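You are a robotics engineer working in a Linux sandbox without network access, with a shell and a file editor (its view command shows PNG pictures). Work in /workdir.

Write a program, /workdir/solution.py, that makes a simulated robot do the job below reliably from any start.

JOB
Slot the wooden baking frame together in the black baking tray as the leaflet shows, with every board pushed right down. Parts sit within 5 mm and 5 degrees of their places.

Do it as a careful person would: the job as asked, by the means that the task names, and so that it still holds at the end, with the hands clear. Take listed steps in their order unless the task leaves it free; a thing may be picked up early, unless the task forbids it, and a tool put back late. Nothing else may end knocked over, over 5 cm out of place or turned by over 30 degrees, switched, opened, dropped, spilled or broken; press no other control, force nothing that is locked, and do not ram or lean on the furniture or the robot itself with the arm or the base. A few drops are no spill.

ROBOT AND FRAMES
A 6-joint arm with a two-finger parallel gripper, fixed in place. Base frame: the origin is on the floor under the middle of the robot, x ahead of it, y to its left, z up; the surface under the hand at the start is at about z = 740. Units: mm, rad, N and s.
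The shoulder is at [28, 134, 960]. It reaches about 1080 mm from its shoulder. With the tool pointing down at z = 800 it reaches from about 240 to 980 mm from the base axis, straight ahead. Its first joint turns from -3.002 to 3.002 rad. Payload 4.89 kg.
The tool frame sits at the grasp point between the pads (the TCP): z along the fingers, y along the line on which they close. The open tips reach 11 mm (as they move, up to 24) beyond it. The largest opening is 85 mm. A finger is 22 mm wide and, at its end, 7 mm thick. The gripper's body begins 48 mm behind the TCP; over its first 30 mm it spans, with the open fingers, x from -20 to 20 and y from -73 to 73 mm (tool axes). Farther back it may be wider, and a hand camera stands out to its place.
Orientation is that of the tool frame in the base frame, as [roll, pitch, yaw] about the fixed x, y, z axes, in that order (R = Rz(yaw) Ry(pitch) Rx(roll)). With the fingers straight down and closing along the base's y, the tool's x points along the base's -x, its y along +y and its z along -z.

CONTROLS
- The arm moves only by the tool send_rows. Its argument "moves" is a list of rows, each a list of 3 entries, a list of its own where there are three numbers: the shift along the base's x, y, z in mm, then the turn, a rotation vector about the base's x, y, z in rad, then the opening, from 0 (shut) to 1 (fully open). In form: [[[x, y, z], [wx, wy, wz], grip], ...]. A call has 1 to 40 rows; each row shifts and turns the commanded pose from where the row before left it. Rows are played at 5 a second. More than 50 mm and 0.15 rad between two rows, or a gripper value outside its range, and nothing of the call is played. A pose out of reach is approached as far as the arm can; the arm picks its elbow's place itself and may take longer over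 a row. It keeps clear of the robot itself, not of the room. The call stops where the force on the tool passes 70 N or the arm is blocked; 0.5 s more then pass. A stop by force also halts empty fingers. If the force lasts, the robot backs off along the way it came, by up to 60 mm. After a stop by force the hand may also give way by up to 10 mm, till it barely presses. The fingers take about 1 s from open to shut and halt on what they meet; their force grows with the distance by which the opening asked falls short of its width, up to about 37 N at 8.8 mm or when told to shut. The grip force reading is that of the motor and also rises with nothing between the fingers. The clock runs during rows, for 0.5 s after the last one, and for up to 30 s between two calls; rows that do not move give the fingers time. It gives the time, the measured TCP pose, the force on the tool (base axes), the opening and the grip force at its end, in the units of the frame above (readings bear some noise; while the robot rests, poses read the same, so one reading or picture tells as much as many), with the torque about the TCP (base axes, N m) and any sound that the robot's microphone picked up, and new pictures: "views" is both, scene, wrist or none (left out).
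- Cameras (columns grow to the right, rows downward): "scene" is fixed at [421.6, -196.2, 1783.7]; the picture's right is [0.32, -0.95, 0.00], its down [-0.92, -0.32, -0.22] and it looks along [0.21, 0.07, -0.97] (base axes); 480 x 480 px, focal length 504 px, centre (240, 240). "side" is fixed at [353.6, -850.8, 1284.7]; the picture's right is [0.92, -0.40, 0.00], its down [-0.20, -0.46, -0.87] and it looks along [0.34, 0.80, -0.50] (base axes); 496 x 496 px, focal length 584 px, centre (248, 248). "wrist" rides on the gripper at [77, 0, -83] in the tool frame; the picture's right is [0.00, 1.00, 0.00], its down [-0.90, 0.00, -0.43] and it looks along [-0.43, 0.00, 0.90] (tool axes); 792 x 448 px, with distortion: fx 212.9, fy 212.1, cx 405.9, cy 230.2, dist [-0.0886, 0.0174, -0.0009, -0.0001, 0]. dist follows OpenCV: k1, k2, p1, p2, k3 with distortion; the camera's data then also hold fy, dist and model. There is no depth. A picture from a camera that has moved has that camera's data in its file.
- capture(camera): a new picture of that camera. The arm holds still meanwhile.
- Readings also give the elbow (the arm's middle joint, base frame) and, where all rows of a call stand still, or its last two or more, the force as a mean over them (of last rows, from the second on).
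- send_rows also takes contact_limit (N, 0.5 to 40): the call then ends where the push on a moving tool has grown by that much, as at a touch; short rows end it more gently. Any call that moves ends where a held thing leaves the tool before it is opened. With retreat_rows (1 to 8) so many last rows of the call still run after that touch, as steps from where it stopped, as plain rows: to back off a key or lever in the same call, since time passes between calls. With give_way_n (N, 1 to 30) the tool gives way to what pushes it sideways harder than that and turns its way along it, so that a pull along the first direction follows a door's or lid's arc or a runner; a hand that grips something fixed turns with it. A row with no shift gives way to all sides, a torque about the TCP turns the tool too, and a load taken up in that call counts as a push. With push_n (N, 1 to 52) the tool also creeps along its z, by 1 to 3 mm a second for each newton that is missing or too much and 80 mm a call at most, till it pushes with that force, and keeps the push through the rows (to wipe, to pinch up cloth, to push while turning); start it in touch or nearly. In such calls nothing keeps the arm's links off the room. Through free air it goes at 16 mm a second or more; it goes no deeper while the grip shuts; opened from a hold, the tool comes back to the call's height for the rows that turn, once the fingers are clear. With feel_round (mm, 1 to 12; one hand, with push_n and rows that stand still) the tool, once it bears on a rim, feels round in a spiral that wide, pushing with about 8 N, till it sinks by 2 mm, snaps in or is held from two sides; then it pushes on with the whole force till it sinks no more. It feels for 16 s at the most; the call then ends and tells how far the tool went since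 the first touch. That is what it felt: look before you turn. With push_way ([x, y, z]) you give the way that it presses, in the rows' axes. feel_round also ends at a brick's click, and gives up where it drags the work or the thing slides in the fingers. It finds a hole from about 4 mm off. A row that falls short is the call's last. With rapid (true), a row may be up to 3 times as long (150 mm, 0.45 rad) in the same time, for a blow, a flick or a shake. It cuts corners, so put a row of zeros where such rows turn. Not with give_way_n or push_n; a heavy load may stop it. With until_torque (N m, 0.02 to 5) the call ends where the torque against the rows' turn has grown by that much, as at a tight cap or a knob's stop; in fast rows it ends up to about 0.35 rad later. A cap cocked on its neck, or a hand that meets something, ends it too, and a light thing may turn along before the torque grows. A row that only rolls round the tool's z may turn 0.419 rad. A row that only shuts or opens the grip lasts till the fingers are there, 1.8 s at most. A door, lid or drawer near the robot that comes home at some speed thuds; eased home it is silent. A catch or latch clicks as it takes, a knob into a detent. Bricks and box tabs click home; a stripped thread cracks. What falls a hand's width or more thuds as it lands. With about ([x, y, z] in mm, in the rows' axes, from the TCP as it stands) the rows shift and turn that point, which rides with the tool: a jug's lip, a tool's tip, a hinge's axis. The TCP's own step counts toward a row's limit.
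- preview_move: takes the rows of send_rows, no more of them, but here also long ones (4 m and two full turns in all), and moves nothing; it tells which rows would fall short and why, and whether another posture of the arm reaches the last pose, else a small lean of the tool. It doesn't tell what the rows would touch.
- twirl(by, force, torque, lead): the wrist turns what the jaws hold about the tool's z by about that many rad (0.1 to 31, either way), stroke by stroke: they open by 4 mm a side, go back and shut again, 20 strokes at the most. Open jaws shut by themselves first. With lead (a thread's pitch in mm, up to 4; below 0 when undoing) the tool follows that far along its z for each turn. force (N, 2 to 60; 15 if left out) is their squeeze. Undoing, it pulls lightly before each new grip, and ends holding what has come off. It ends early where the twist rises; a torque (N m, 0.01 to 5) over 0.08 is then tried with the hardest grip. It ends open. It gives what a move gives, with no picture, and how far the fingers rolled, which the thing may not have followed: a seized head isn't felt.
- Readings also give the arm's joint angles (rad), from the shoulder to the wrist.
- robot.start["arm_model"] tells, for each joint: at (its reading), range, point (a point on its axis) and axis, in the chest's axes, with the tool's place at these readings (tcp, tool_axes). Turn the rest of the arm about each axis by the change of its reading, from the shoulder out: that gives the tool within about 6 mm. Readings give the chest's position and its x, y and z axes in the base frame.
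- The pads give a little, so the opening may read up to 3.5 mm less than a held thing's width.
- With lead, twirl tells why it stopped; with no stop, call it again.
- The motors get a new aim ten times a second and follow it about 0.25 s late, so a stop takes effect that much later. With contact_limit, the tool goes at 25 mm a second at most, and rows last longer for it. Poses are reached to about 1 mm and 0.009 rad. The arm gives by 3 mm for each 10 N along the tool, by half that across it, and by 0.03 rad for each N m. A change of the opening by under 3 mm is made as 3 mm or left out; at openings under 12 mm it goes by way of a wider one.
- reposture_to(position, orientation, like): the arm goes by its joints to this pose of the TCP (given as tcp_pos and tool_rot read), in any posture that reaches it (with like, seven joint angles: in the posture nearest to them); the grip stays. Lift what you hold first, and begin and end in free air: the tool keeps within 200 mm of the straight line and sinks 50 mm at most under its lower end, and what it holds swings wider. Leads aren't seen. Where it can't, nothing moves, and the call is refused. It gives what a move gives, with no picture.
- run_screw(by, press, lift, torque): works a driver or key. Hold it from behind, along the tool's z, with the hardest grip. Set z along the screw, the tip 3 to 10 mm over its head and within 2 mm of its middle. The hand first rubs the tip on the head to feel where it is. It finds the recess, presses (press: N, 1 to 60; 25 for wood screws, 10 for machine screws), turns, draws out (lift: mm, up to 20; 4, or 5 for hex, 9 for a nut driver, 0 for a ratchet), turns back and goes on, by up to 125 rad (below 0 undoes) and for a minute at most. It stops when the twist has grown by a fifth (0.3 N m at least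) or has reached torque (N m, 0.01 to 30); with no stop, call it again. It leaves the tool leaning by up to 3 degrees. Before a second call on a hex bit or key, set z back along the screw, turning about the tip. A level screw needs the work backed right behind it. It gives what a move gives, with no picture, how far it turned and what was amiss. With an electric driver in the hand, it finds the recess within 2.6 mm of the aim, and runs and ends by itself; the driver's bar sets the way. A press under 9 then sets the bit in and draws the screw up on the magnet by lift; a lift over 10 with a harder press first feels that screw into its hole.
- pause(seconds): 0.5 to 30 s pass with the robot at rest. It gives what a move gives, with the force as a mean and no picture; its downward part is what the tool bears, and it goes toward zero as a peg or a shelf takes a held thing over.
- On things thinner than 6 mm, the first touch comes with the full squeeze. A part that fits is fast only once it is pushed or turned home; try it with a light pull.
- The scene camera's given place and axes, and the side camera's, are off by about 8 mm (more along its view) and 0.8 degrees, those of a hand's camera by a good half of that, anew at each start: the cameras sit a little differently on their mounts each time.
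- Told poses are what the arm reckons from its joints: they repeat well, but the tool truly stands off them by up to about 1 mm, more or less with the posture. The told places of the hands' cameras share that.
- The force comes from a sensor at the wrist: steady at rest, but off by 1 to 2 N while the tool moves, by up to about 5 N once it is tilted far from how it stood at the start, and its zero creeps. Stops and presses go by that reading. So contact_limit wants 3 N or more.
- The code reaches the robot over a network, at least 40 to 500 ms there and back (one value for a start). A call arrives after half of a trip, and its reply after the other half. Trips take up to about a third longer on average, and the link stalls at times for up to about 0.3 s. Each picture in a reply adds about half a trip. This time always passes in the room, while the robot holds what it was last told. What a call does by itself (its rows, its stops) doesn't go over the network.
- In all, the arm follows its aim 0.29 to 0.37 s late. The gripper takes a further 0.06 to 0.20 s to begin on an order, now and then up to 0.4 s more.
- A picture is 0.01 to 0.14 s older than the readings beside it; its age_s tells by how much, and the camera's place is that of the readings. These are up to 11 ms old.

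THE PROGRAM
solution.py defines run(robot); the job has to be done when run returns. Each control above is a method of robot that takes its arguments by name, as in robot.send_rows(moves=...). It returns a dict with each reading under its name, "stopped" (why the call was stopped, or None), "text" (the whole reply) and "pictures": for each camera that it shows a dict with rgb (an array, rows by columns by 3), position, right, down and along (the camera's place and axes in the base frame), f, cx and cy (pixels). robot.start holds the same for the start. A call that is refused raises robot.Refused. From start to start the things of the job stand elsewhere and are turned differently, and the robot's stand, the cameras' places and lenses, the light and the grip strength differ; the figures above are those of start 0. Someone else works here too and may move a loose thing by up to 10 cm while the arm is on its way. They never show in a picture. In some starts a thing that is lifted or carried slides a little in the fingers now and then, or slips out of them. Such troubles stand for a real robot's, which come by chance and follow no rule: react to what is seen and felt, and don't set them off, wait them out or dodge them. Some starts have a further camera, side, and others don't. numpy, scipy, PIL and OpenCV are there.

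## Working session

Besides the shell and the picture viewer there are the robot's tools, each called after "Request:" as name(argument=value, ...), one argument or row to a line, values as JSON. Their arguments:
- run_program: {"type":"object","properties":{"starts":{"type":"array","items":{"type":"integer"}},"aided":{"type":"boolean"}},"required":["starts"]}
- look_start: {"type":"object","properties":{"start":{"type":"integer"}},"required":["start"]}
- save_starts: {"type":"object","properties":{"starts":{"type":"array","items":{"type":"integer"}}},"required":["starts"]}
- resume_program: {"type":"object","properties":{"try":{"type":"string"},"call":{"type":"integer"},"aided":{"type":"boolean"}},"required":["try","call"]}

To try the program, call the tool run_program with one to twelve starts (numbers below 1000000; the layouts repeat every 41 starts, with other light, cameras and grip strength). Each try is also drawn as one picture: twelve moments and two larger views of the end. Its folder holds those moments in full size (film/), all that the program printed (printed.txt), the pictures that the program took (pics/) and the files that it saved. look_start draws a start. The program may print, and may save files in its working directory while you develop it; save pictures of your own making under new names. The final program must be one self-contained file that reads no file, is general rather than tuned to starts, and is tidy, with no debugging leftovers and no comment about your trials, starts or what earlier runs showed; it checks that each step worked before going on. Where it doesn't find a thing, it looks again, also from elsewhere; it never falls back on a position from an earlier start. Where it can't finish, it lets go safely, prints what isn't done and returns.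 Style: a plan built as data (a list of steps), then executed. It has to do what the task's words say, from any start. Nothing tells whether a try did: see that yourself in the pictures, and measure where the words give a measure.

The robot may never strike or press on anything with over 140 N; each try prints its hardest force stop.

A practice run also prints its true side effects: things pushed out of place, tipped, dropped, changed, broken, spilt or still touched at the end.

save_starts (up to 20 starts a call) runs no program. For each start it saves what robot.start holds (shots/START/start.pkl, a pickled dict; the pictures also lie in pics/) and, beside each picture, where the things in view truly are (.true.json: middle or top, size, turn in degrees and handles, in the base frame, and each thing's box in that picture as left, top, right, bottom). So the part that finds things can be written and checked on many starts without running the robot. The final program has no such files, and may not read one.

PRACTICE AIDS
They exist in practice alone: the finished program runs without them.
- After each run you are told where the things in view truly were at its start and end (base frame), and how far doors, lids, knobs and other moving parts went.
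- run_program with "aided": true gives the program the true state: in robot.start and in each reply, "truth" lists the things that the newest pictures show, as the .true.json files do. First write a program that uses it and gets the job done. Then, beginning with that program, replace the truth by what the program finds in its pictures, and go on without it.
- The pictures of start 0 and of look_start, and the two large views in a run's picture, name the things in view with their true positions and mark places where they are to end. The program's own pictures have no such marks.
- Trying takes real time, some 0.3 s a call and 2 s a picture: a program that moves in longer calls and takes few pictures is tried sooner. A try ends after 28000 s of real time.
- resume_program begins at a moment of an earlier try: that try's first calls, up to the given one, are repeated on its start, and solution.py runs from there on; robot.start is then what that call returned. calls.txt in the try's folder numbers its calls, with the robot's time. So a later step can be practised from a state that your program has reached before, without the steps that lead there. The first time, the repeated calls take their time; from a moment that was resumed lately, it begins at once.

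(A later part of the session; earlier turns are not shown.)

View /workdir/dev/sheet_scene_0.png

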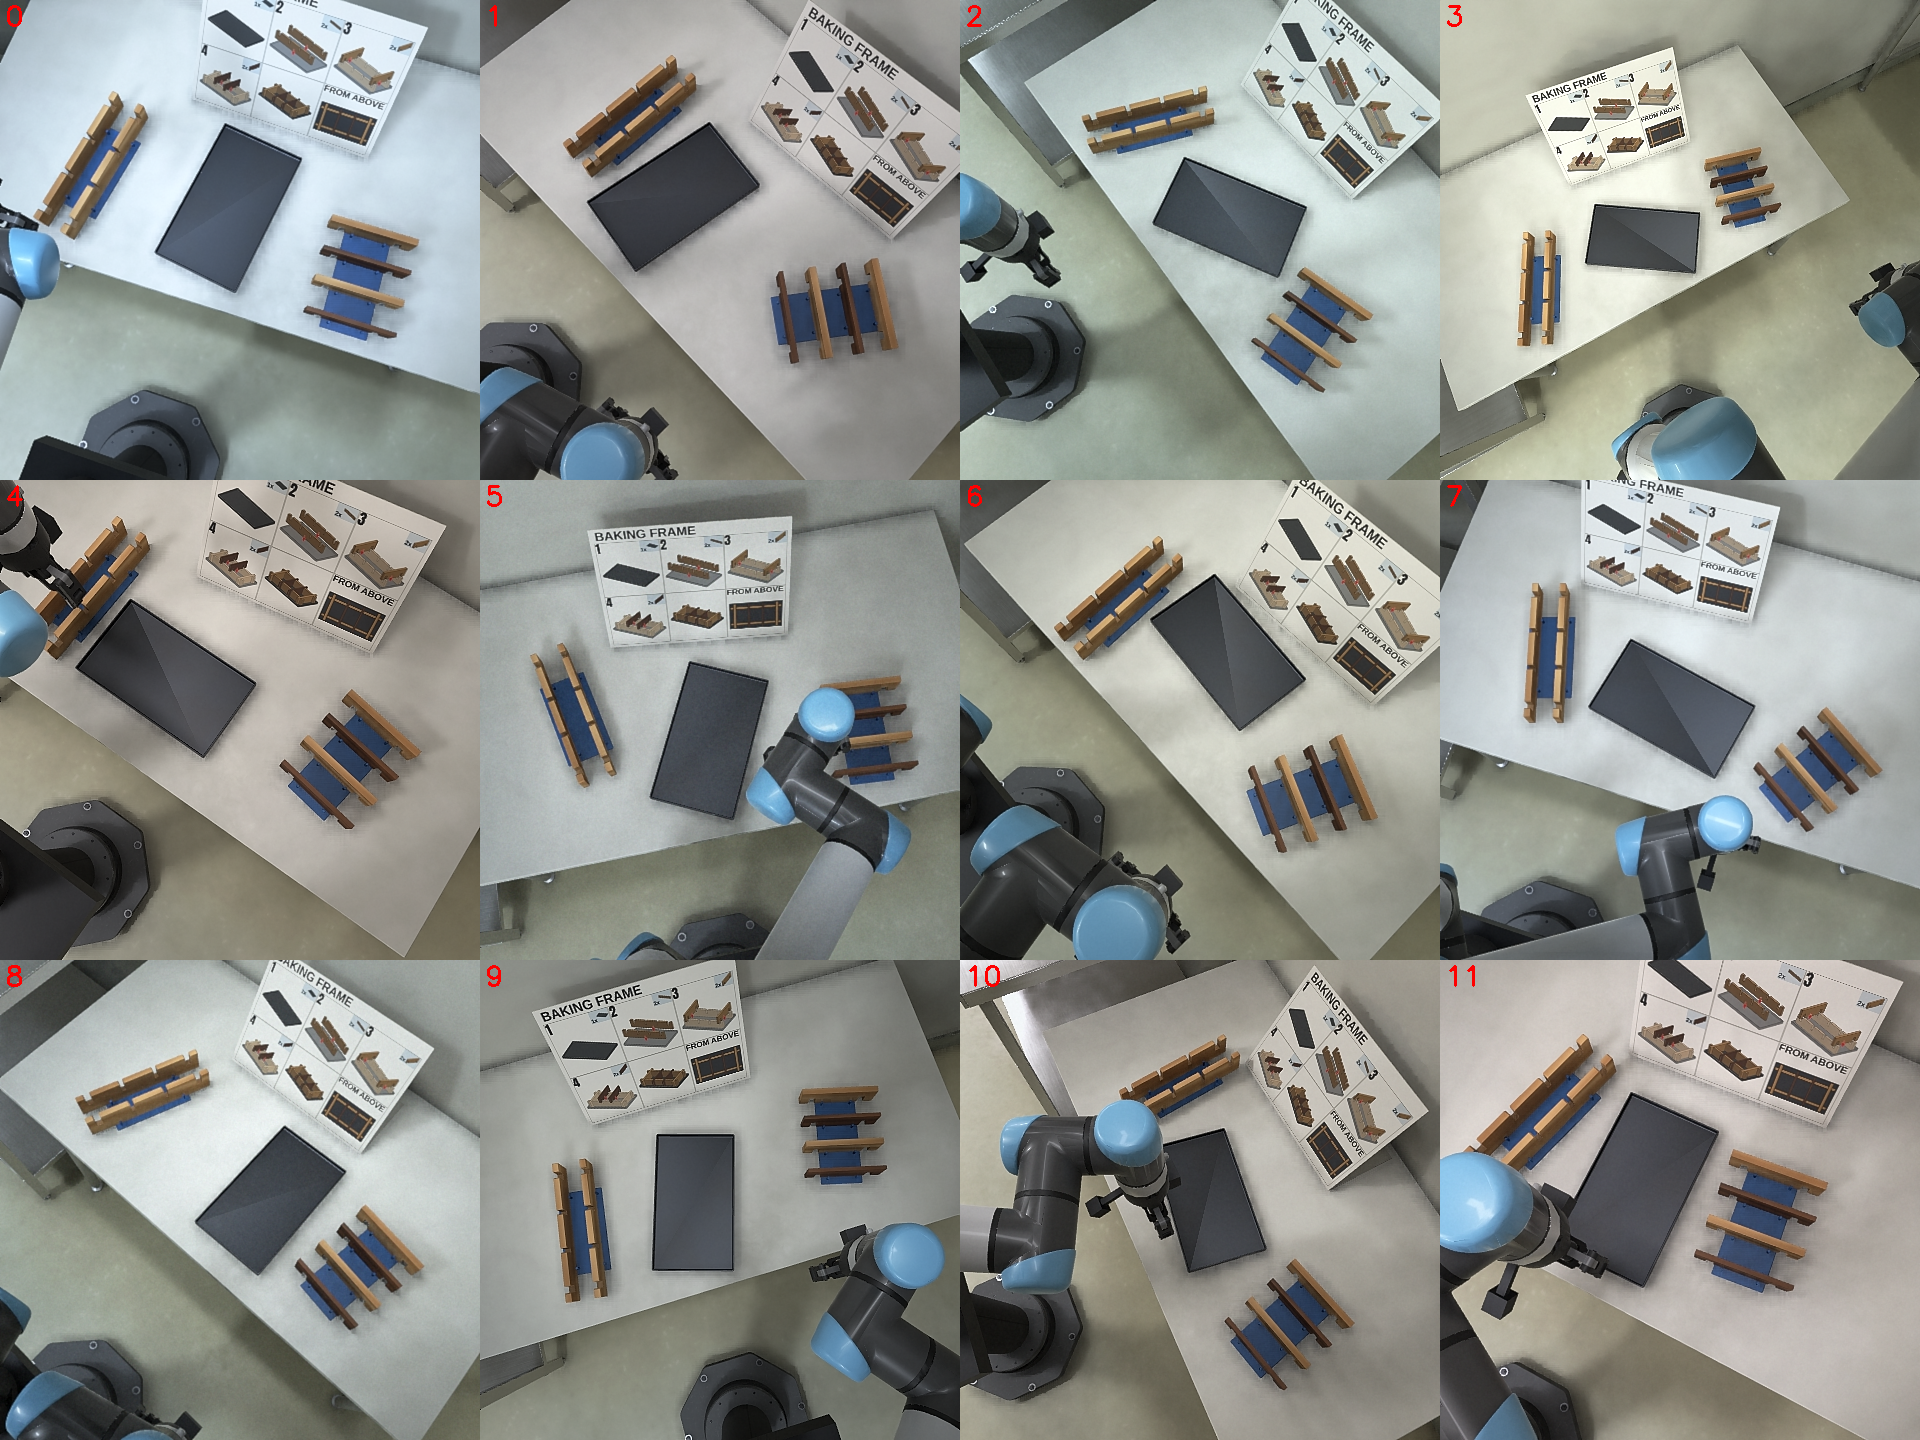

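View /workdir/dev/sheet_side_0.png

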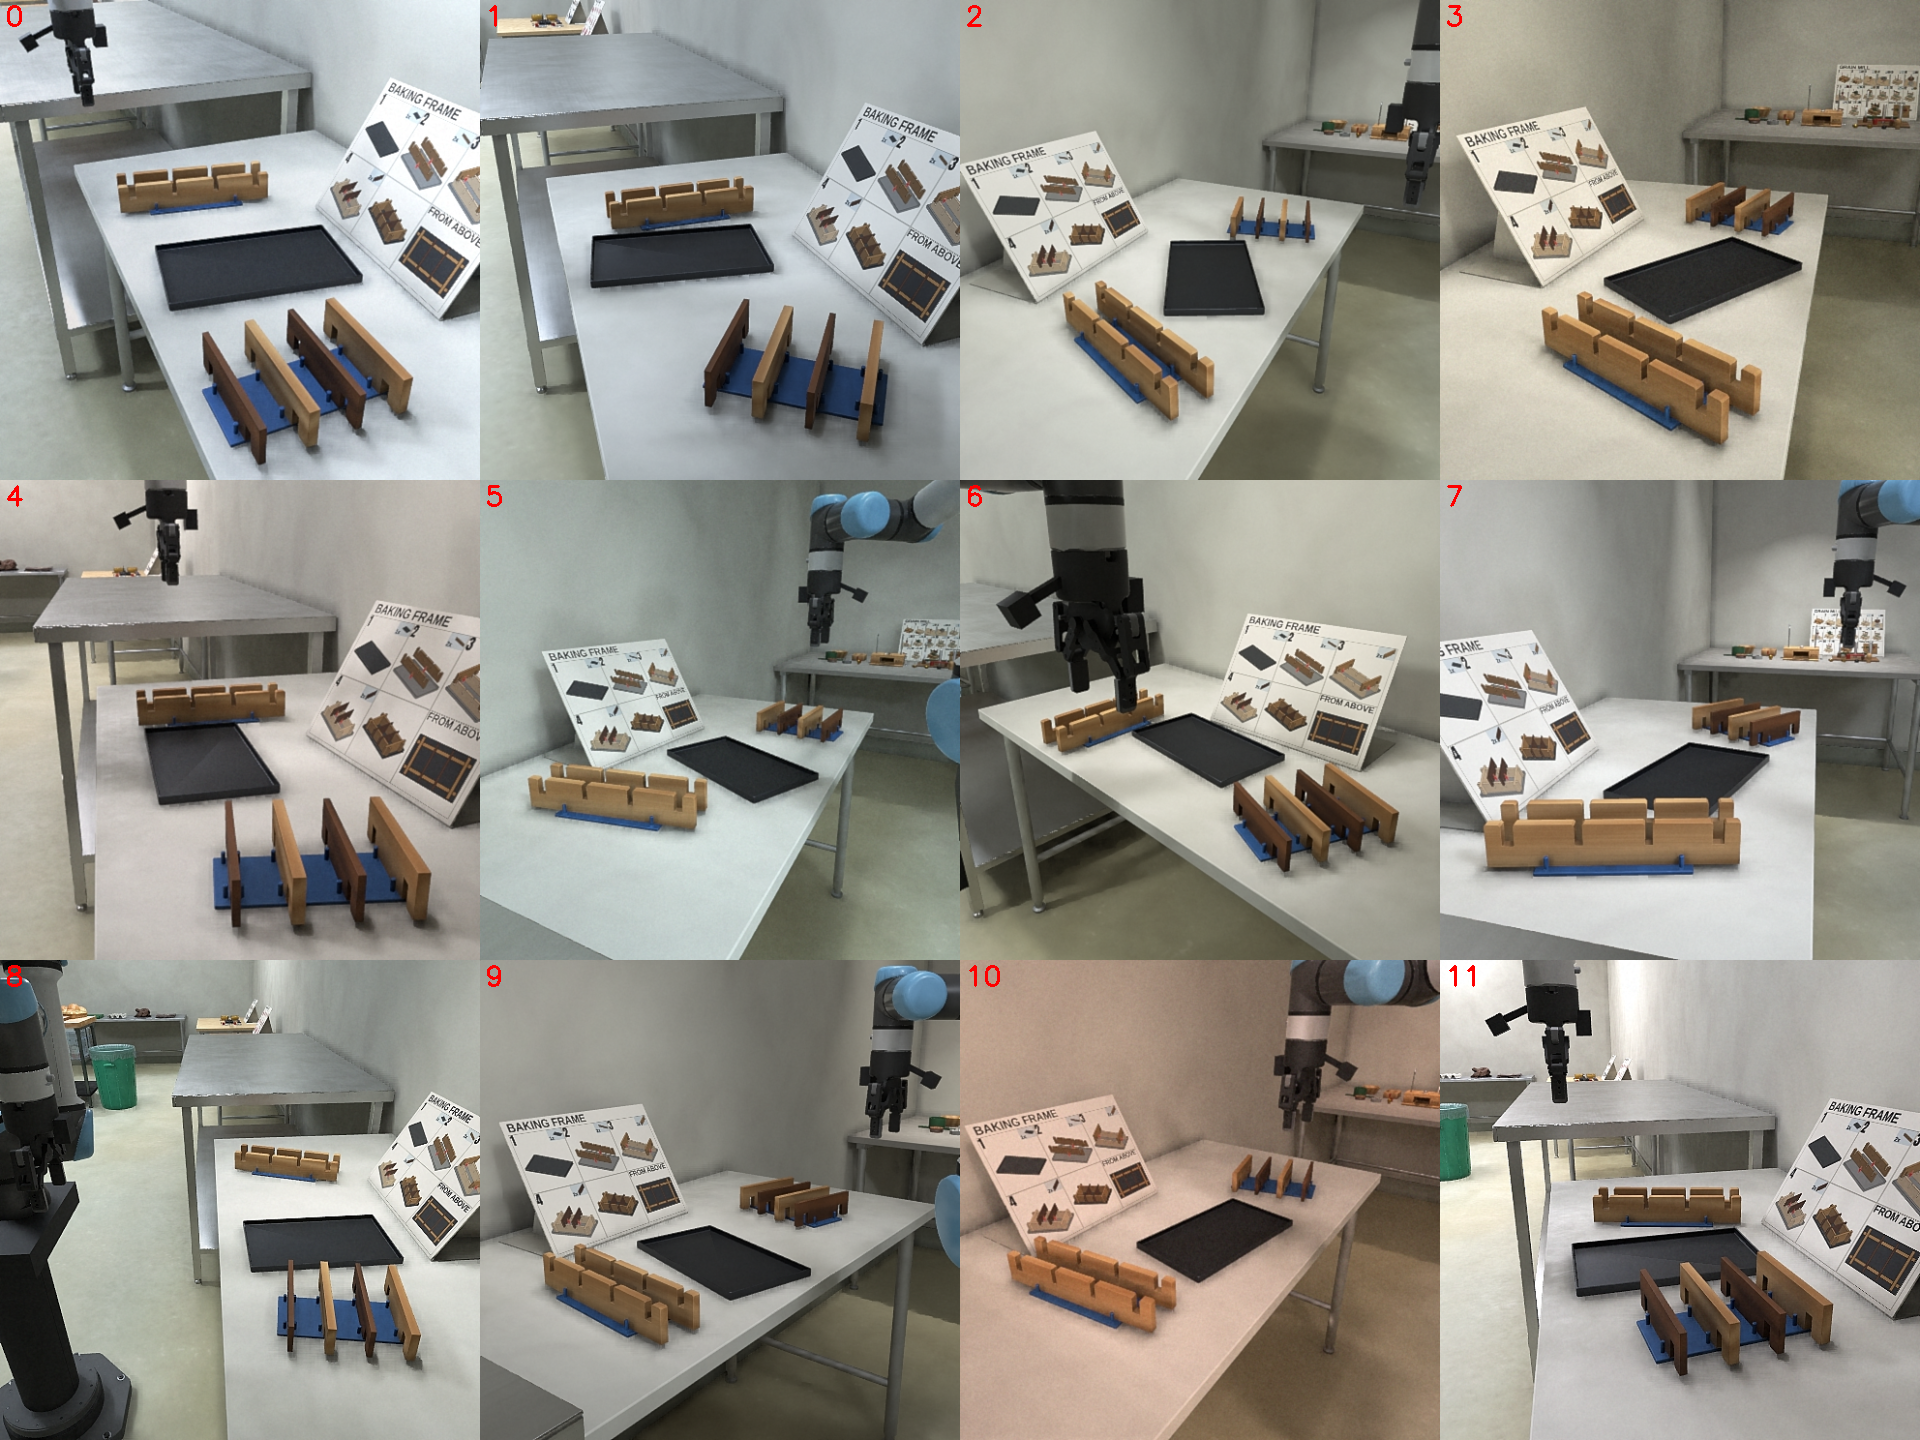

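View /workdir/dev/sheet_scene_12.png

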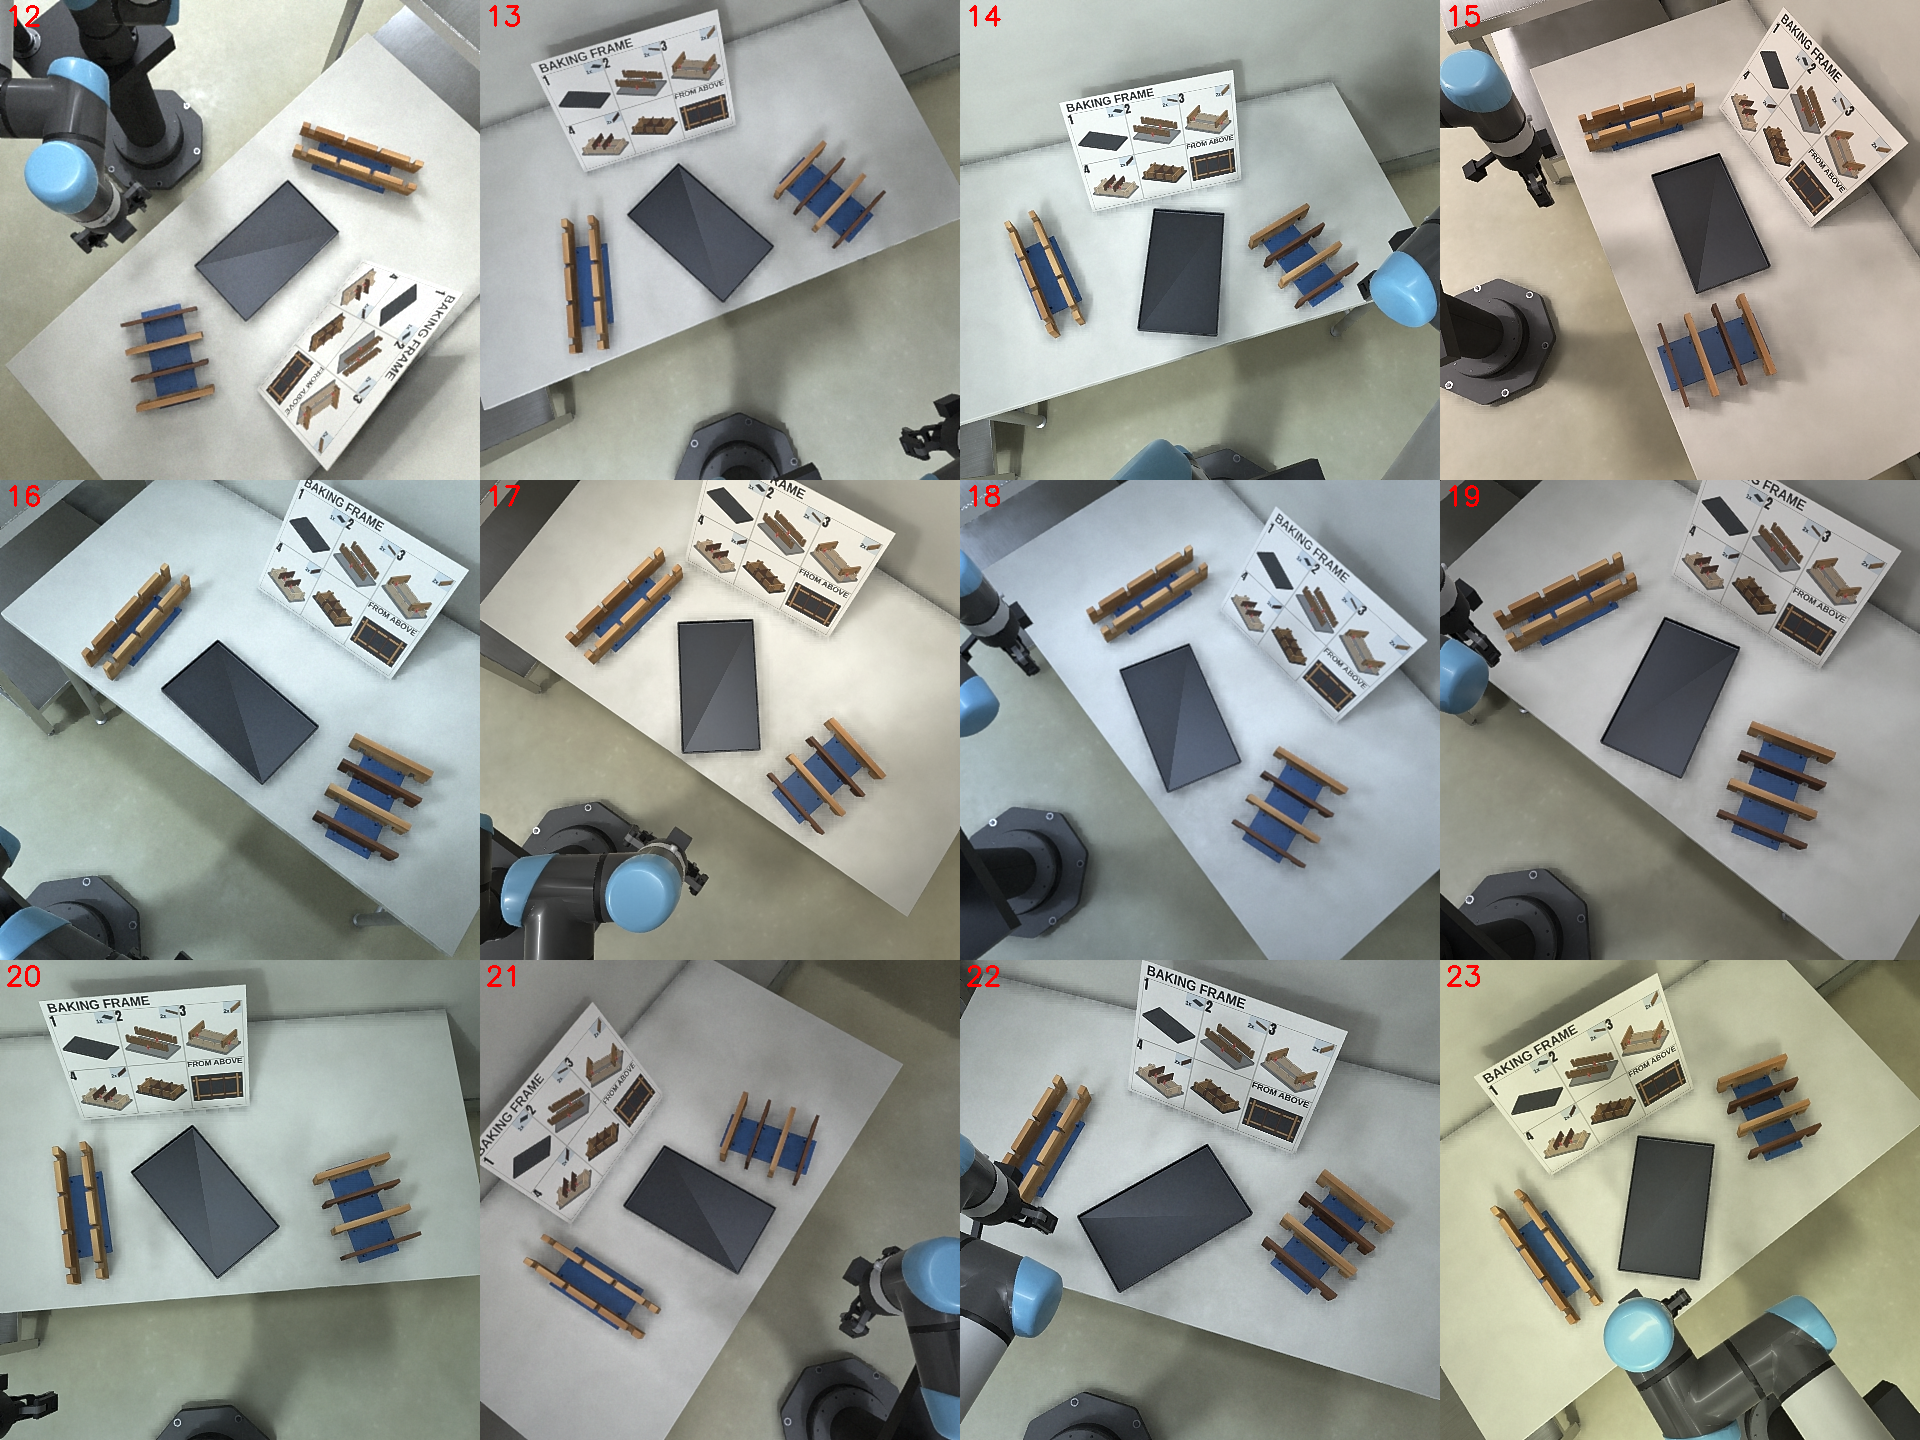

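```bash
cd /workdir; python3 - <<'E'
import pickle, json, numpy as np
for s in range(40):
    d=pickle.load(open(f'shots/{s}/start.pkl','rb'))
    T={}
    for c in d['pictures']:
        for t in json.load(open(f'shots/{s}/pics/000_{c}.true.json'))['things']:
            T[(t['name'],tuple(t['centre']))]=t
    def m(n): 
        a=[t for t in T.values() if t['name'] in n]
        return np.mean([t['centre'] for t in a],0).round().astype(int).tolist(), int(a[0]['yaw']), len(a), sorted(set(tuple(t['size']) for t in a))
    order=''.join(t['name'][0] for t in sorted([t for t in T.values() if t['name'] in('end board','thin divider')],key=lambda t:t['centre'][0]))
    print(s,m(['black baking tray'])[:2],m(['long board'])[:3],m(['end board','thin divider'])[:3],order,list(d['pictures']), set(tuple(t['size']) for t in T.values() if t['name']!='drying stand')=={(332,192,16),(180,14,58),(180,9,58),(320,14,58)}, set(t['name'] for t in T.values())-{'black baking tray','long board','end board','thin divider','drying stand'})
E
```

```text
0 ([719, -71, 748], 171) ([710, 234, 775], -10, 2) ([646, -374, 775], -90, 4) tete ['scene', 'wrist', 'side'] True set()
1 ([714, -110, 748], 172) ([770, 84, 775], 0, 2) ([768, -528, 775], -126, 4) tete ['scene', 'wrist', 'side'] True set()
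2 ([810, -178, 748], 120) ([794, 138, 775], -21, 2) ([786, -502, 775], -73, 4) tete ['scene', 'wrist', 'side'] True set()
3 ([694, -210, 748], -123) ([698, 126, 775], -24, 2) ([693, -552, 775], -104, 4) tete ['scene', 'wrist', 'side'] True set()
4 ([588, -51, 748], 90) ([647, 196, 775], -2, 2) ([650, -456, 775], -100, 4) tete ['scene', 'wrist', 'side'] True set()
5 ([619, -84, 748], -26) ([726, 208, 775], 12, 2) ([568, -427, 775], -94, 4) tete ['scene', 'wrist', 'side'] True set()
6 ([729, -132, 748], 85) ([630, 116, 775], 3, 2) ([630, -484, 775], -113, 4) tete ['scene', 'wrist', 'side'] True set()
7 ([721, -221, 748], -102) ([754, 87, 775], 17, 2) ([672, -567, 775], -124, 4) tete ['scene', 'wrist', 'side'] True set()
8 ([778, -140, 748], -179) ([773, 272, 775], -22, 2) ([766, -390, 775], -100, 4) tete ['scene', 'wrist', 'side'] True set()
9 ([710, -62, 748], -17) ([716, 212, 775], -7, 2) ([764, -444, 775], -104, 4) tete ['scene', 'wrist', 'side'] True set()
10 ([757, -53, 748], -99) ([832, 265, 775], 8, 2) ([783, -396, 775], -75, 4) tete ['scene', 'wrist', 'side'] True set()
11 ([765, -125, 748], 1) ([812, 102, 775], -15, 2) ([805, -360, 775], -84, 4) tete ['scene', 'wrist', 'side'] True set()
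12 ([741, -86, 748], -91) ([735, 240, 775], 26, 2) ([762, -442, 775], -121, 4) tete ['scene', 'wrist', 'side'] True set()
13 ([762, -174, 748], 26) ([736, 131, 775], -14, 2) ([722, -507, 775], -65, 4) tete ['scene', 'wrist', 'side'] True set()
14 ([658, -71, 748], 159) ([738, 264, 775], 12, 2) ([598, -364, 775], -74, 4) tete ['scene', 'wrist', 'side'] True set()
15 ([817, -143, 748], -94) ([776, 188, 775], -5, 2) ([690, -435, 775], -94, 4) tete ['scene', 'wrist', 'side'] True set()
16 ([760, -97, 748], -97) ([788, 235, 775], 4, 2) ([763, -453, 775], -81, 4) tete ['scene', 'wrist', 'side'] True set()
17 ([751, -120, 748], -143) ([780, 178, 775], -9, 2) ([709, -452, 775], -104, 4) tete ['scene', 'wrist', 'side'] True set()
18 ([725, -48, 748], -105) ([856, 252, 775], -1, 2) ([789, -378, 775], -70, 4) tete ['scene', 'wrist', 'side'] True set()
19 ([771, -35, 748], 13) ([795, 288, 775], -22, 2) ([734, -329, 775], -74, 4) tete ['scene', 'wrist', 'side'] True set()
20 ([825, -79, 748], 35) ([810, 208, 775], 6, 2) ([772, -452, 775], -77, 4) tete ['scene', 'wrist', 'side'] True set()
21 ([780, -238, 748], -177) ([872, 59, 775], 2, 2) ([731, -482, 775], -76, 4) tete ['scene', 'wrist', 'side'] True set()
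22 ([704, -97, 748], 137) ([775, 216, 775], -9, 2) ([752, -437, 775], -115, 4) tete ['scene', 'wrist', 'side'] True set()
23 ([768, -74, 748], 135) ([839, 216, 775], 0, 2) ([810, -414, 775], -106, 4) tete ['scene', 'wrist', 'side'] True set()
24 ([732, -134, 748], 126) ([802, 187, 775], -1, 2) ([770, -460, 775], -106, 4) tete ['scene', 'wrist', 'side'] True set()
25 ([813, -88, 748], 160) ([789, 174, 775], -9, 2) ([824, -468, 775], -68, 4) tete ['scene', 'wrist', 'side'] True set()
26 ([663, -192, 748], -93) ([688, 134, 775], 7, 2) ([581, -522, 775], -61, 4) tete ['scene', 'wrist', 'side'] True set()
27 ([668, -32, 748], -15) ([732, 214, 775], 5, 2) ([733, -322, 775], -86, 4) tete ['scene', 'wrist', 'side'] True set()
28 ([678, -194, 748], -35) ([633, 123, 775], -15, 2) ([787, -507, 775], -96, 4) tete ['scene', 'wrist', 'side'] True set()
29 ([705, -224, 748], -98) ([724, 52, 775], -6, 2) ([675, -520, 775], -91, 4) tete ['scene', 'wrist', 'side'] True set()
30 ([669, -83, 748], 159) ([713, 158, 775], 4, 2) ([697, -378, 775], -92, 4) tete ['scene', 'wrist', 'side'] True set()
31 ([698, -135, 748], -66) ([652, 160, 775], -11, 2) ([685, -506, 775], -122, 4) tete ['scene', 'wrist', 'side'] True set()
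32 ([671, -170, 748], 58) ([662, 130, 775], 10, 2) ([745, -550, 775], -93, 4) tete ['scene', 'wrist', 'side'] True set()
33 ([712, -9, 748], 81) ([724, 280, 775], 8, 2) ([718, -394, 775], -75, 4) tete ['scene', 'wrist', 'side'] True set()
34 ([618, -200, 748], 162) ([692, 114, 775], -4, 2) ([670, -497, 775], -127, 4) tete ['scene', 'wrist', 'side'] True set()
35 ([703, -209, 748], -78) ([729, 66, 775], -13, 2) ([760, -552, 775], -107, 4) tete ['scene', 'wrist', 'side'] True set()
36 ([671, -77, 748], -110) ([679, 217, 775], 2, 2) ([798, -395, 775], -102, 4) tete ['scene', 'wrist', 'side'] True set()
37 ([720, -53, 748], 66) ([804, 255, 775], 0, 2) ([840, -382, 775], -80, 4) tete ['scene', 'wrist', 'side'] True set()
38 ([612, -187, 748], 97) ([582, 106, 775], -9, 2) ([705, -521, 775], -100, 4) tete ['scene', 'wrist', 'side'] True set()
39 ([709, -51, 748], -17) ([765, 220, 775], 17, 2) ([691, -438, 775], -85, 4) tete ['scene', 'wrist', 'side'] True set()
```

```bash
cd /workdir; cat > dev/geo.py <<'E'
import numpy as np, cv2, json, pickle
from scipy.spatial.transform import Rotation as Rot
def project(cam,P):
    P=np.asarray(P,float)-np.asarray(cam['position'])
    z=P@np.asarray(cam['along']); x=P@np.asarray(cam['right'])/z; y=P@np.asarray(cam['down'])/z
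    if cam.get('dist') is not None:
        k1,k2,p1,p2,k3=cam['dist']; r=x*x+y*y; g=1+r*(k1+r*(k2+r*k3))
        x,y=x*g+2*p1*x*y+p2*(r+2*x*x), y*g+p1*(r+2*y*y)+2*p2*x*y
    return np.stack([cam['f']*x+cam['cx'],cam.get('fy',cam['f'])*y+cam['cy']],-1)
def ray(cam,uv):
    uv=np.asarray(uv,float).reshape(-1,1,2)
    K=np.array([[cam['f'],0,cam['cx']],[0,cam.get('fy',cam['f']),cam['cy']],[0,0,1]])
    n=cv2.undistortPointsIter(uv,K,np.array(cam.get('dist',[0]*5),float),None,None,(3,50,1e-8)).reshape(-1,2)
    return n[:,:1]*np.array(cam['right'])+n[:,1:]*np.array(cam['down'])+np.array(cam['along'])
def onz(cam,uv,z):
    d=ray(cam,uv); p=np.array(cam['position']); return p+d*((z-p[2])/d[:,2:])
def tri(cams,uvs):
    A=np.zeros((3,3)); b=np.zeros(3)
    for c,uv in zip(cams,uvs):
        d=ray(c,uv)[0]; d/=np.linalg.norm(d); M=np.eye(3)-np.outer(d,d); A+=M; b+=M@np.array(c['position'])
    return np.linalg.solve(A,b)
E
python3 - <<'E'
import sys; sys.path.insert(0,'dev')
from geo import *
d=pickle.load(open('shots/0/start.pkl','rb'))['pictures']
print(onz(d['scene'],[[191,101],[368,158]],745))
print(onz(d['side'],[[326,215],[458,331]],745))
d=pickle.load(open('shots/5/start.pkl','rb'))['pictures']
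print(onz(d['scene'],[[130,167],[304,154]],745))
print(tri([d['scene'],d['side']],[[108,50],[62*496/480,170*496/480]]), tri([d['scene'],d['side']],[[313,37],[186*496/480,159*496/480]]))
E
cat > solution.py <<'E'
import numpy as np, cv2, pickle
from scipy.spatial.transform import Rotation as Rot
def Rdown(yaw, tilt=0):
    return Rot.from_euler('z',yaw,degrees=True)*Rot.from_euler('y',-tilt,degrees=True)*Rot.from_euler('xyz',[np.pi,0,np.pi])
def run(robot):
    st={'r':robot.start}
    def move(p,R,g=1.0):
        r=st['r']; p0=np.array(r['tcp_pos']); R0=Rot.from_euler('xyz',r['tool_rot'])
        d=np.array(p,float)-p0; w=(R*R0.inv()).as_rotvec()
        n=int(max(1,np.ceil(np.linalg.norm(d)/40),np.ceil(np.linalg.norm(w)/0.14)))
        r=robot.send_rows(moves=[[(d/n).tolist(),(w/n).tolist(),g]]*n+[[[0,0,0],[0,0,0],g]]*2)
        print(p, r['text']); st['r']=r
    def shot(name):
        r=robot.capture(camera='wrist'); pickle.dump(r,open(name+'.pkl','wb'))
    move([700,-60,960],Rdown(0)); shot('a')
    move([820,-60,1020],Rdown(0,-12)); shot('b0')
    move([850,-100,1000],Rdown(0,10)); shot('b')
    move([880,-100,1000],Rdown(180,-30)) if False else None
    move([720,-70,860],Rdown(-9)); shot('c')
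    move([720,-70,860],Rdown(81)); shot('d')
    move([710,200,880],Rdown(80)); shot('e')
    move([705,170,840],Rdown(80,20)); shot('f')
    move([710,234,850],Rdown(-10)); shot('g')
    move([600,-100,900],Rdown(0))
    move([520,-374,850],Rdown(0,10)); shot('h')
    move([480,-374,790],Rdown(0,25)); shot('i')
    move([480,-374,900],Rdown(0,0))
    move([646,-374,850],Rdown(-90)); shot('j')
E
```

```text
[[ 915.8355574    89.69770612  745.        ]
 [ 912.85752153 -325.41314502  745.        ]]
[[ 927.05128578   71.20640129  745.        ]
 [ 914.19650852 -340.61778492  745.        ]]
[[ 880.97675348   99.41473976  745.        ]
 [ 833.19498463 -313.27228305  745.        ]]
[1032.55866373   80.98089243 1005.97624899] [ 983.59621022 -341.10411483  998.97836812]
```

Request:
run_program(
  starts=[0],
  aided=true,
)

```text
start 0: the program ran to its end; ended at 45 s after 24 calls; force stops 0; side effects: none; picture: runs/004_start0/film.png
truly, at the start (base frame, mm): black baking tray middle [719.0, -71.0, 748.0], turned 171.0 degrees; long board middle [715.0, 265.0, 775.0], turned -10.0 degrees; end board middle [614.0, -374.0, 775.0], turned -90.0 degrees; thin divider middle [550.0, -374.0, 775.0], turned -90.0 degrees; long board middle [704.0, 202.0, 775.0], turned -10.0 degrees; end board middle [742.0, -373.0, 775.0], turned -90.0 degrees; thin divider middle [678.0, -373.0, 775.0], turned -90.0 degrees; drying stand middle [709.0, 233.0, 751.0], turned -10.0 degrees
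truly, at the end (base frame, mm): black baking tray middle [719.0, -71.0, 748.0], turned 171.0 degrees; long board middle [715.0, 265.0, 775.0], turned -10.0 degrees; end board middle [614.0, -374.0, 775.0], turned -90.0 degrees; thin divider middle [550.0, -374.0, 775.0], turned -90.0 degrees; long board middle [704.0, 202.0, 775.0], turned -10.0 degrees; end board middle [742.0, -373.0, 775.0], turned -90.0 degrees; thin divider middle [678.0, -373.0, 775.0], turned -90.0 degrees; drying stand middle [646.0, -374.0, 751.0], turned -90.0 degrees; baking frame leaflet middle [1021.0, -123.0, 873.0], turned -93.0 degrees
elbow: [304.9, 44.0, 1305.1]
joints allow a turn about the tool's z of: [2.618, -3.316]
chest position: [-0.1, -0.0, 960.1]
chest axes: [[1.0, 0.0, 0.0], [0.0, 1.0, 0.0], [0.0, 0.0, 1.0]]
[600, -100, 900] time: 31.5
tcp_pos: [599.6, -100.5, 900.1]
tool_rot: [-3.14, 0.0, -3.141]
ft_force: [0.3, 0.2, -0.1]
mean force: [-0.03, -0.52, 0.17]
moment: [-0.03, 0.03, -0.01]
width: 85.1
finger_force: 0.0
joint angles: [-0.429, 0.269, 0.0, 1.922, 2.192, 1.571, -0.429]
elbow: [164.9, -41.0, 1370.1]
joints allow a turn about the tool's z of: [3.491, -2.618]
chest position: [-0.1, -0.0, 960.1]
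chest axes: [[1.0, 0.0, 0.0], [0.0, 1.0, 0.0], [0.0, 0.0, 1.0]]
[520, -374, 850] time: 34.6
tcp_pos: [519.6, -373.7, 849.7]
tool_rot: [-3.142, 0.178, 3.133]
ft_force: [0.3, 0.2, 0.1]
mean force: [0.38, -0.29, 0.21]
moment: [-0.06, 0.03, -0.03]
width: 85.1
finger_force: 0.1
joint angles: [-0.972, 0.396, 0.0, 1.95, 2.447, 1.426, -0.956]
elbow: [158.0, -131.0, 1351.9]
joints allow a turn about the tool's z of: [4.014, -2.094]
chest position: [-0.1, -0.0, 960.1]
chest axes: [[1.0, -0.0001, 0.0], [0.0001, 1.0, 0.0], [0.0, 0.0, 1.0]]
[480, -374, 790] time: 37.4
tcp_pos: [480.7, -373.9, 790.1]
tool_rot: [3.14, 0.431, -3.138]
ft_force: [0.8, -0.1, 1.1]
mean force: [0.74, -0.22, 0.99]
moment: [-0.02, 0.15, -0.02]
width: 85.1
finger_force: 0.1
joint angles: [-1.14, 0.471, 0.0, 2.185, 2.843, 1.18, -1.107]
elbow: [147.1, -173.1, 1339.0]
joints allow a turn about the tool's z of: [4.014, -1.92]
chest position: [-0.1, -0.0, 960.1]
chest axes: [[1.0, 0.0, 0.0], [0.0, 1.0, 0.0], [0.0, 0.0, 1.0]]
[480, -374, 900] time: 40.4
tcp_pos: [479.8, -373.7, 900.3]
tool_rot: [3.14, 0.004, -3.14]
ft_force: [0.2, 0.2, -0.2]
mean force: [-0.43, 0.4, 0.02]
moment: [-0.04, 0.03, -0.01]
width: 85.1
finger_force: 0.0
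joint angles: [-0.97, 0.297, 0.0, 1.883, 2.178, 1.567, -0.972]
elbow: [136.0, -98.1, 1366.0]
joints allow a turn about the tool's z of: [4.014, -2.094]
chest position: [-0.1, -0.0, 960.1]
chest axes: [[1.0, 0.0, 0.0], [0.0, 1.0, 0.0], [0.0, 0.0, 1.0]]
[646, -374, 850] time: 44.4
tcp_pos: [644.7, -374.1, 849.2]
tool_rot: [-3.138, 0.0, 1.569]
ft_force: [-0.1, 0.1, 0.0]
mean force: [0.12, 0.16, 0.11]
moment: [-0.03, -0.02, 0.0]
width: 85.1
finger_force: 0.0
joint angles: [-0.763, 0.634, 0.0, 1.506, 2.138, 1.573, 0.81]
elbow: [247.1, -168.9, 1302.8]
joints allow a turn about the tool's z of: [2.094, -3.84]
chest position: [-0.1, -0.0, 960.1]
chest axes: [[1.0, 0.0, 0.0], [0.0, 1.0, 0.0], [0.0, 0.0, 1.0]]
```

```bash
cd /workdir; ls runs/004_start0 runs/004_start0/pics; cat runs/004_start0/calls.txt | head; python3 - <<'E'
import pickle,cv2,numpy as np,glob
ims=[]
for n in ['a','b0','b','c']:
    f=glob.glob(f'runs/004_start0/**/{n}.pkl',recursive=True) or glob.glob(f'{n}.pkl')
    r=pickle.load(open(f[0],'rb')); ims.append(r['pictures']['wrist']['rgb'][::-1,::-1,::-1])
print(r.keys()); print(json.dumps(r['truth']) if 0 else r.get('truth'))
cv2.imwrite('dev/t.png',np.vstack([np.hstack(ims[:2]),np.hstack(ims[2:])]))
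E
```

```text
runs/004_start0:
a.pkl
b.pkl
b0.pkl
c.pkl
calls.txt
d.pkl
e.pkl
f.pkl
film
film.png
g.pkl
h.pkl
i.pkl
j.pkl
pics
printed.txt
solution.py

runs/004_start0/pics:
000_scene.json
000_scene.png
000_side.json
000_side.png
000_wrist.json
000_wrist.png
002_wrist.json
002_wrist.png
005_wrist.json
005_wrist.png
007_wrist.json
007_wrist.png
010_wrist.json
010_wrist.png
012_wrist.json
012_wrist.png
015_wrist.json
015_wrist.png
018_wrist.json
018_wrist.png
020_wrist.json
020_wrist.png
024_wrist.json
024_wrist.png
027_wrist.json
027_wrist.png
031_wrist.json
031_wrist.png
1 3.3 s send_rows
2 3.7 s capture
3 6.2 s send_rows
4 6.7 s capture
5 9.0 s send_rows
6 9.4 s capture
7 12.1 s send_rows
8 12.5 s capture
9 16.7 s send_rows
10 17.1 s capture
dict_keys(['stopped', 'text', 'taken', 'truth', 'pictures'])
[{'name': 'black baking tray', 'centre': [719.0, -71.0, 748.0], 'size': [332.0, 192.0, 16.0], 'yaw': 171.0, 'tilt': 0, 'foot_top_z': [740.0, 756.0]}, {'name': 'long board', 'centre': [715.0, 265.0, 775.0], 'size': [320.0, 14.0, 58.0], 'yaw': -10.0, 'tilt': 0, 'foot_top_z': [746.0, 804.0]}, {'name': 'end board', 'centre': [614.0, -374.0, 775.0], 'size': [180.0, 14.0, 58.0], 'yaw': -90.0, 'tilt': 0, 'foot_top_z': [746.0, 804.0]}, {'name': 'thin divider', 'centre': [550.0, -374.0, 775.0], 'size': [180.0, 9.0, 58.0], 'yaw': -90.0, 'tilt': 0, 'foot_top_z': [746.0, 804.0]}, {'name': 'long board', 'centre': [704.0, 202.0, 775.0], 'size': [320.0, 14.0, 58.0], 'yaw': -10.0, 'tilt': 0, 'foot_top_z': [746.0, 804.0]}, {'name': 'end board', 'centre': [742.0, -373.0, 775.0], 'size': [180.0, 14.0, 58.0], 'yaw': -90.0, 'tilt': 0, 'foot_top_z': [746.0, 804.0]}, {'name': 'thin divider', 'centre': [678.0, -373.0, 775.0], 'size': [180.0, 9.0, 58.0], 'yaw': -90.0, 'tilt': 0, 'foot_top_z': [746.0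, 804.0]}, {'name': 'baking frame leaflet', 'centre': [1021.0, -123.0, 873.0], 'size': [420.0, 193.0, 265.0], 'yaw': -93.0, 'tilt': 0, 'foot_top_z': [740.0, 1005.0]}, {'name': 'drying stand', 'centre': [709.0, 233.0, 751.0], 'size': [200.0, 108.0, 22.0], 'yaw': -10.0, 'tilt': 0, 'foot_top_z': [740.0, 762.0]}, {'name': 'drying stand', 'centre': [646.0, -374.0, 751.0], 'size': [100.0, 236.0, 22.0], 'yaw': -90.0, 'tilt': 0, 'foot_top_z': [740.0, 762.0]}]
```

View /workdir/runs/004_start0/film.png

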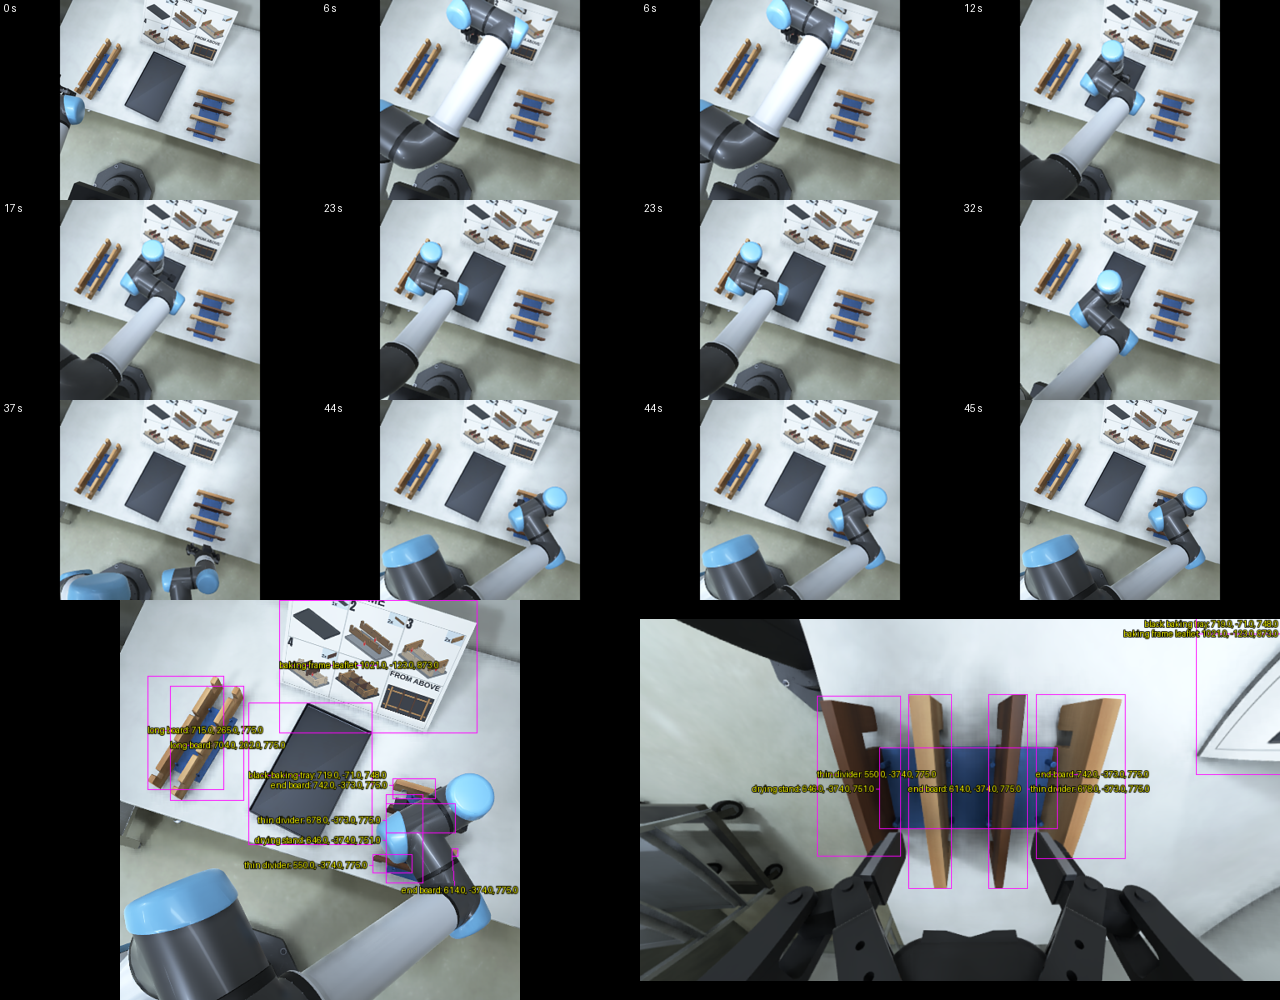

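View /workdir/dev/t.png

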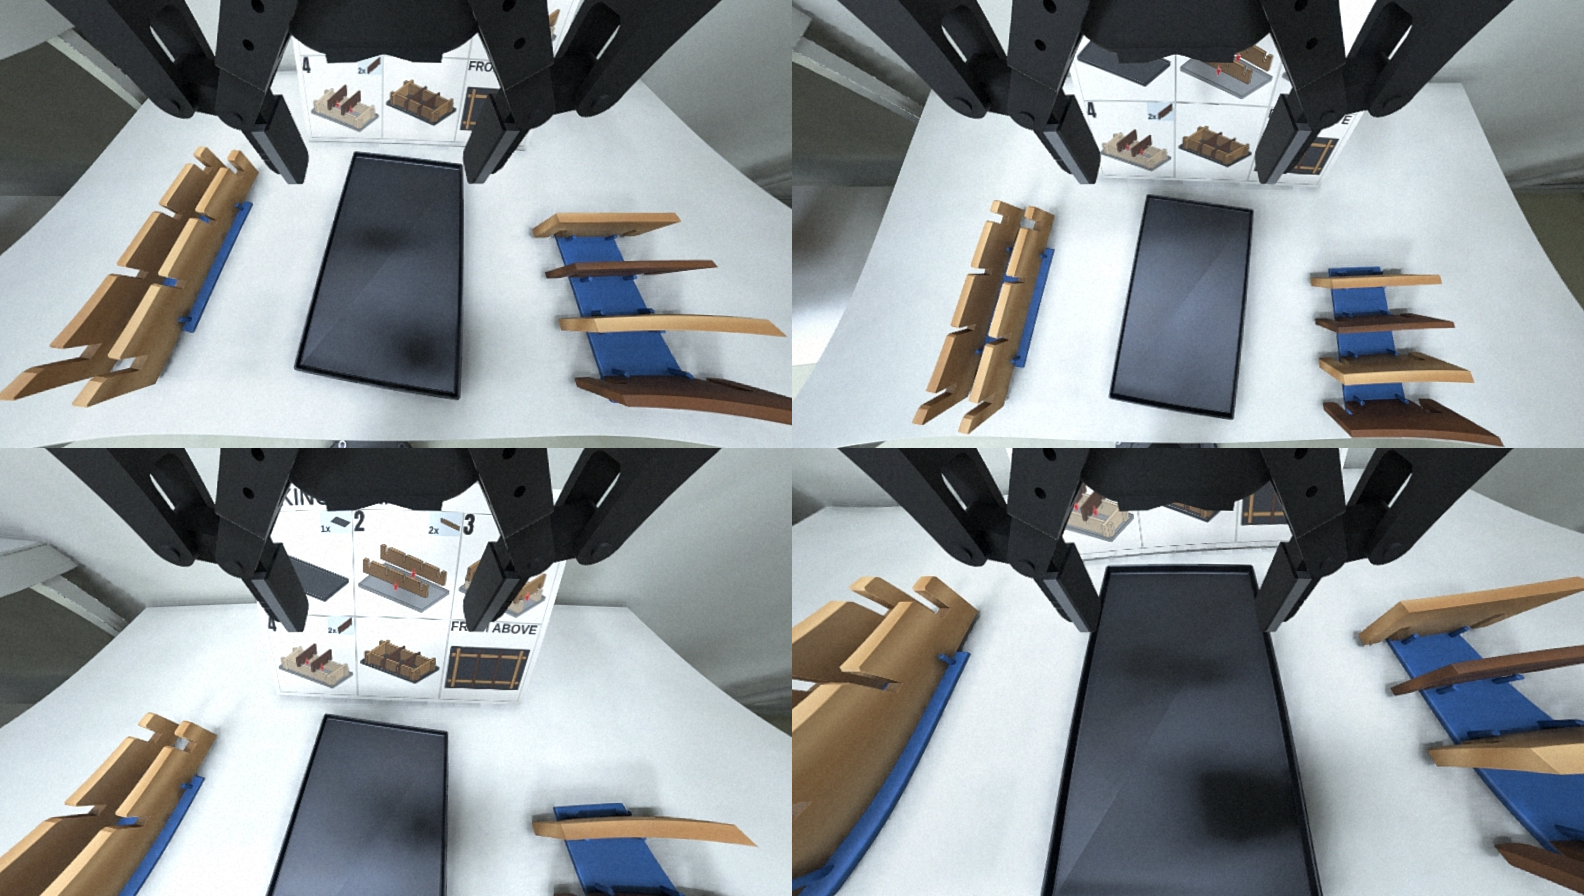

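```bash
cd /workdir; python3 - <<'E'
import pickle,cv2,numpy as np,glob
ims=[]
for n in ['e','f','g','h','i','j']:
    r=pickle.load(open(f'runs/004_start0/{n}.pkl','rb')); ims.append(r['pictures']['wrist']['rgb'][::-1,::-1,::-1])
cv2.imwrite('dev/t.png',np.vstack([np.hstack(ims[:2]),np.hstack(ims[2:4]),np.hstack(ims[4:])]))
r=pickle.load(open(f'runs/004_start0/b.pkl','rb')); im=r['pictures']['wrist']['rgb'][::-1,::-1,::-1]
cv2.imwrite('dev/t2.png',cv2.resize(im[40:260,260:570],None,fx=4,fy=4,interpolation=cv2.INTER_CUBIC))
E
```

```text
(no output)
```

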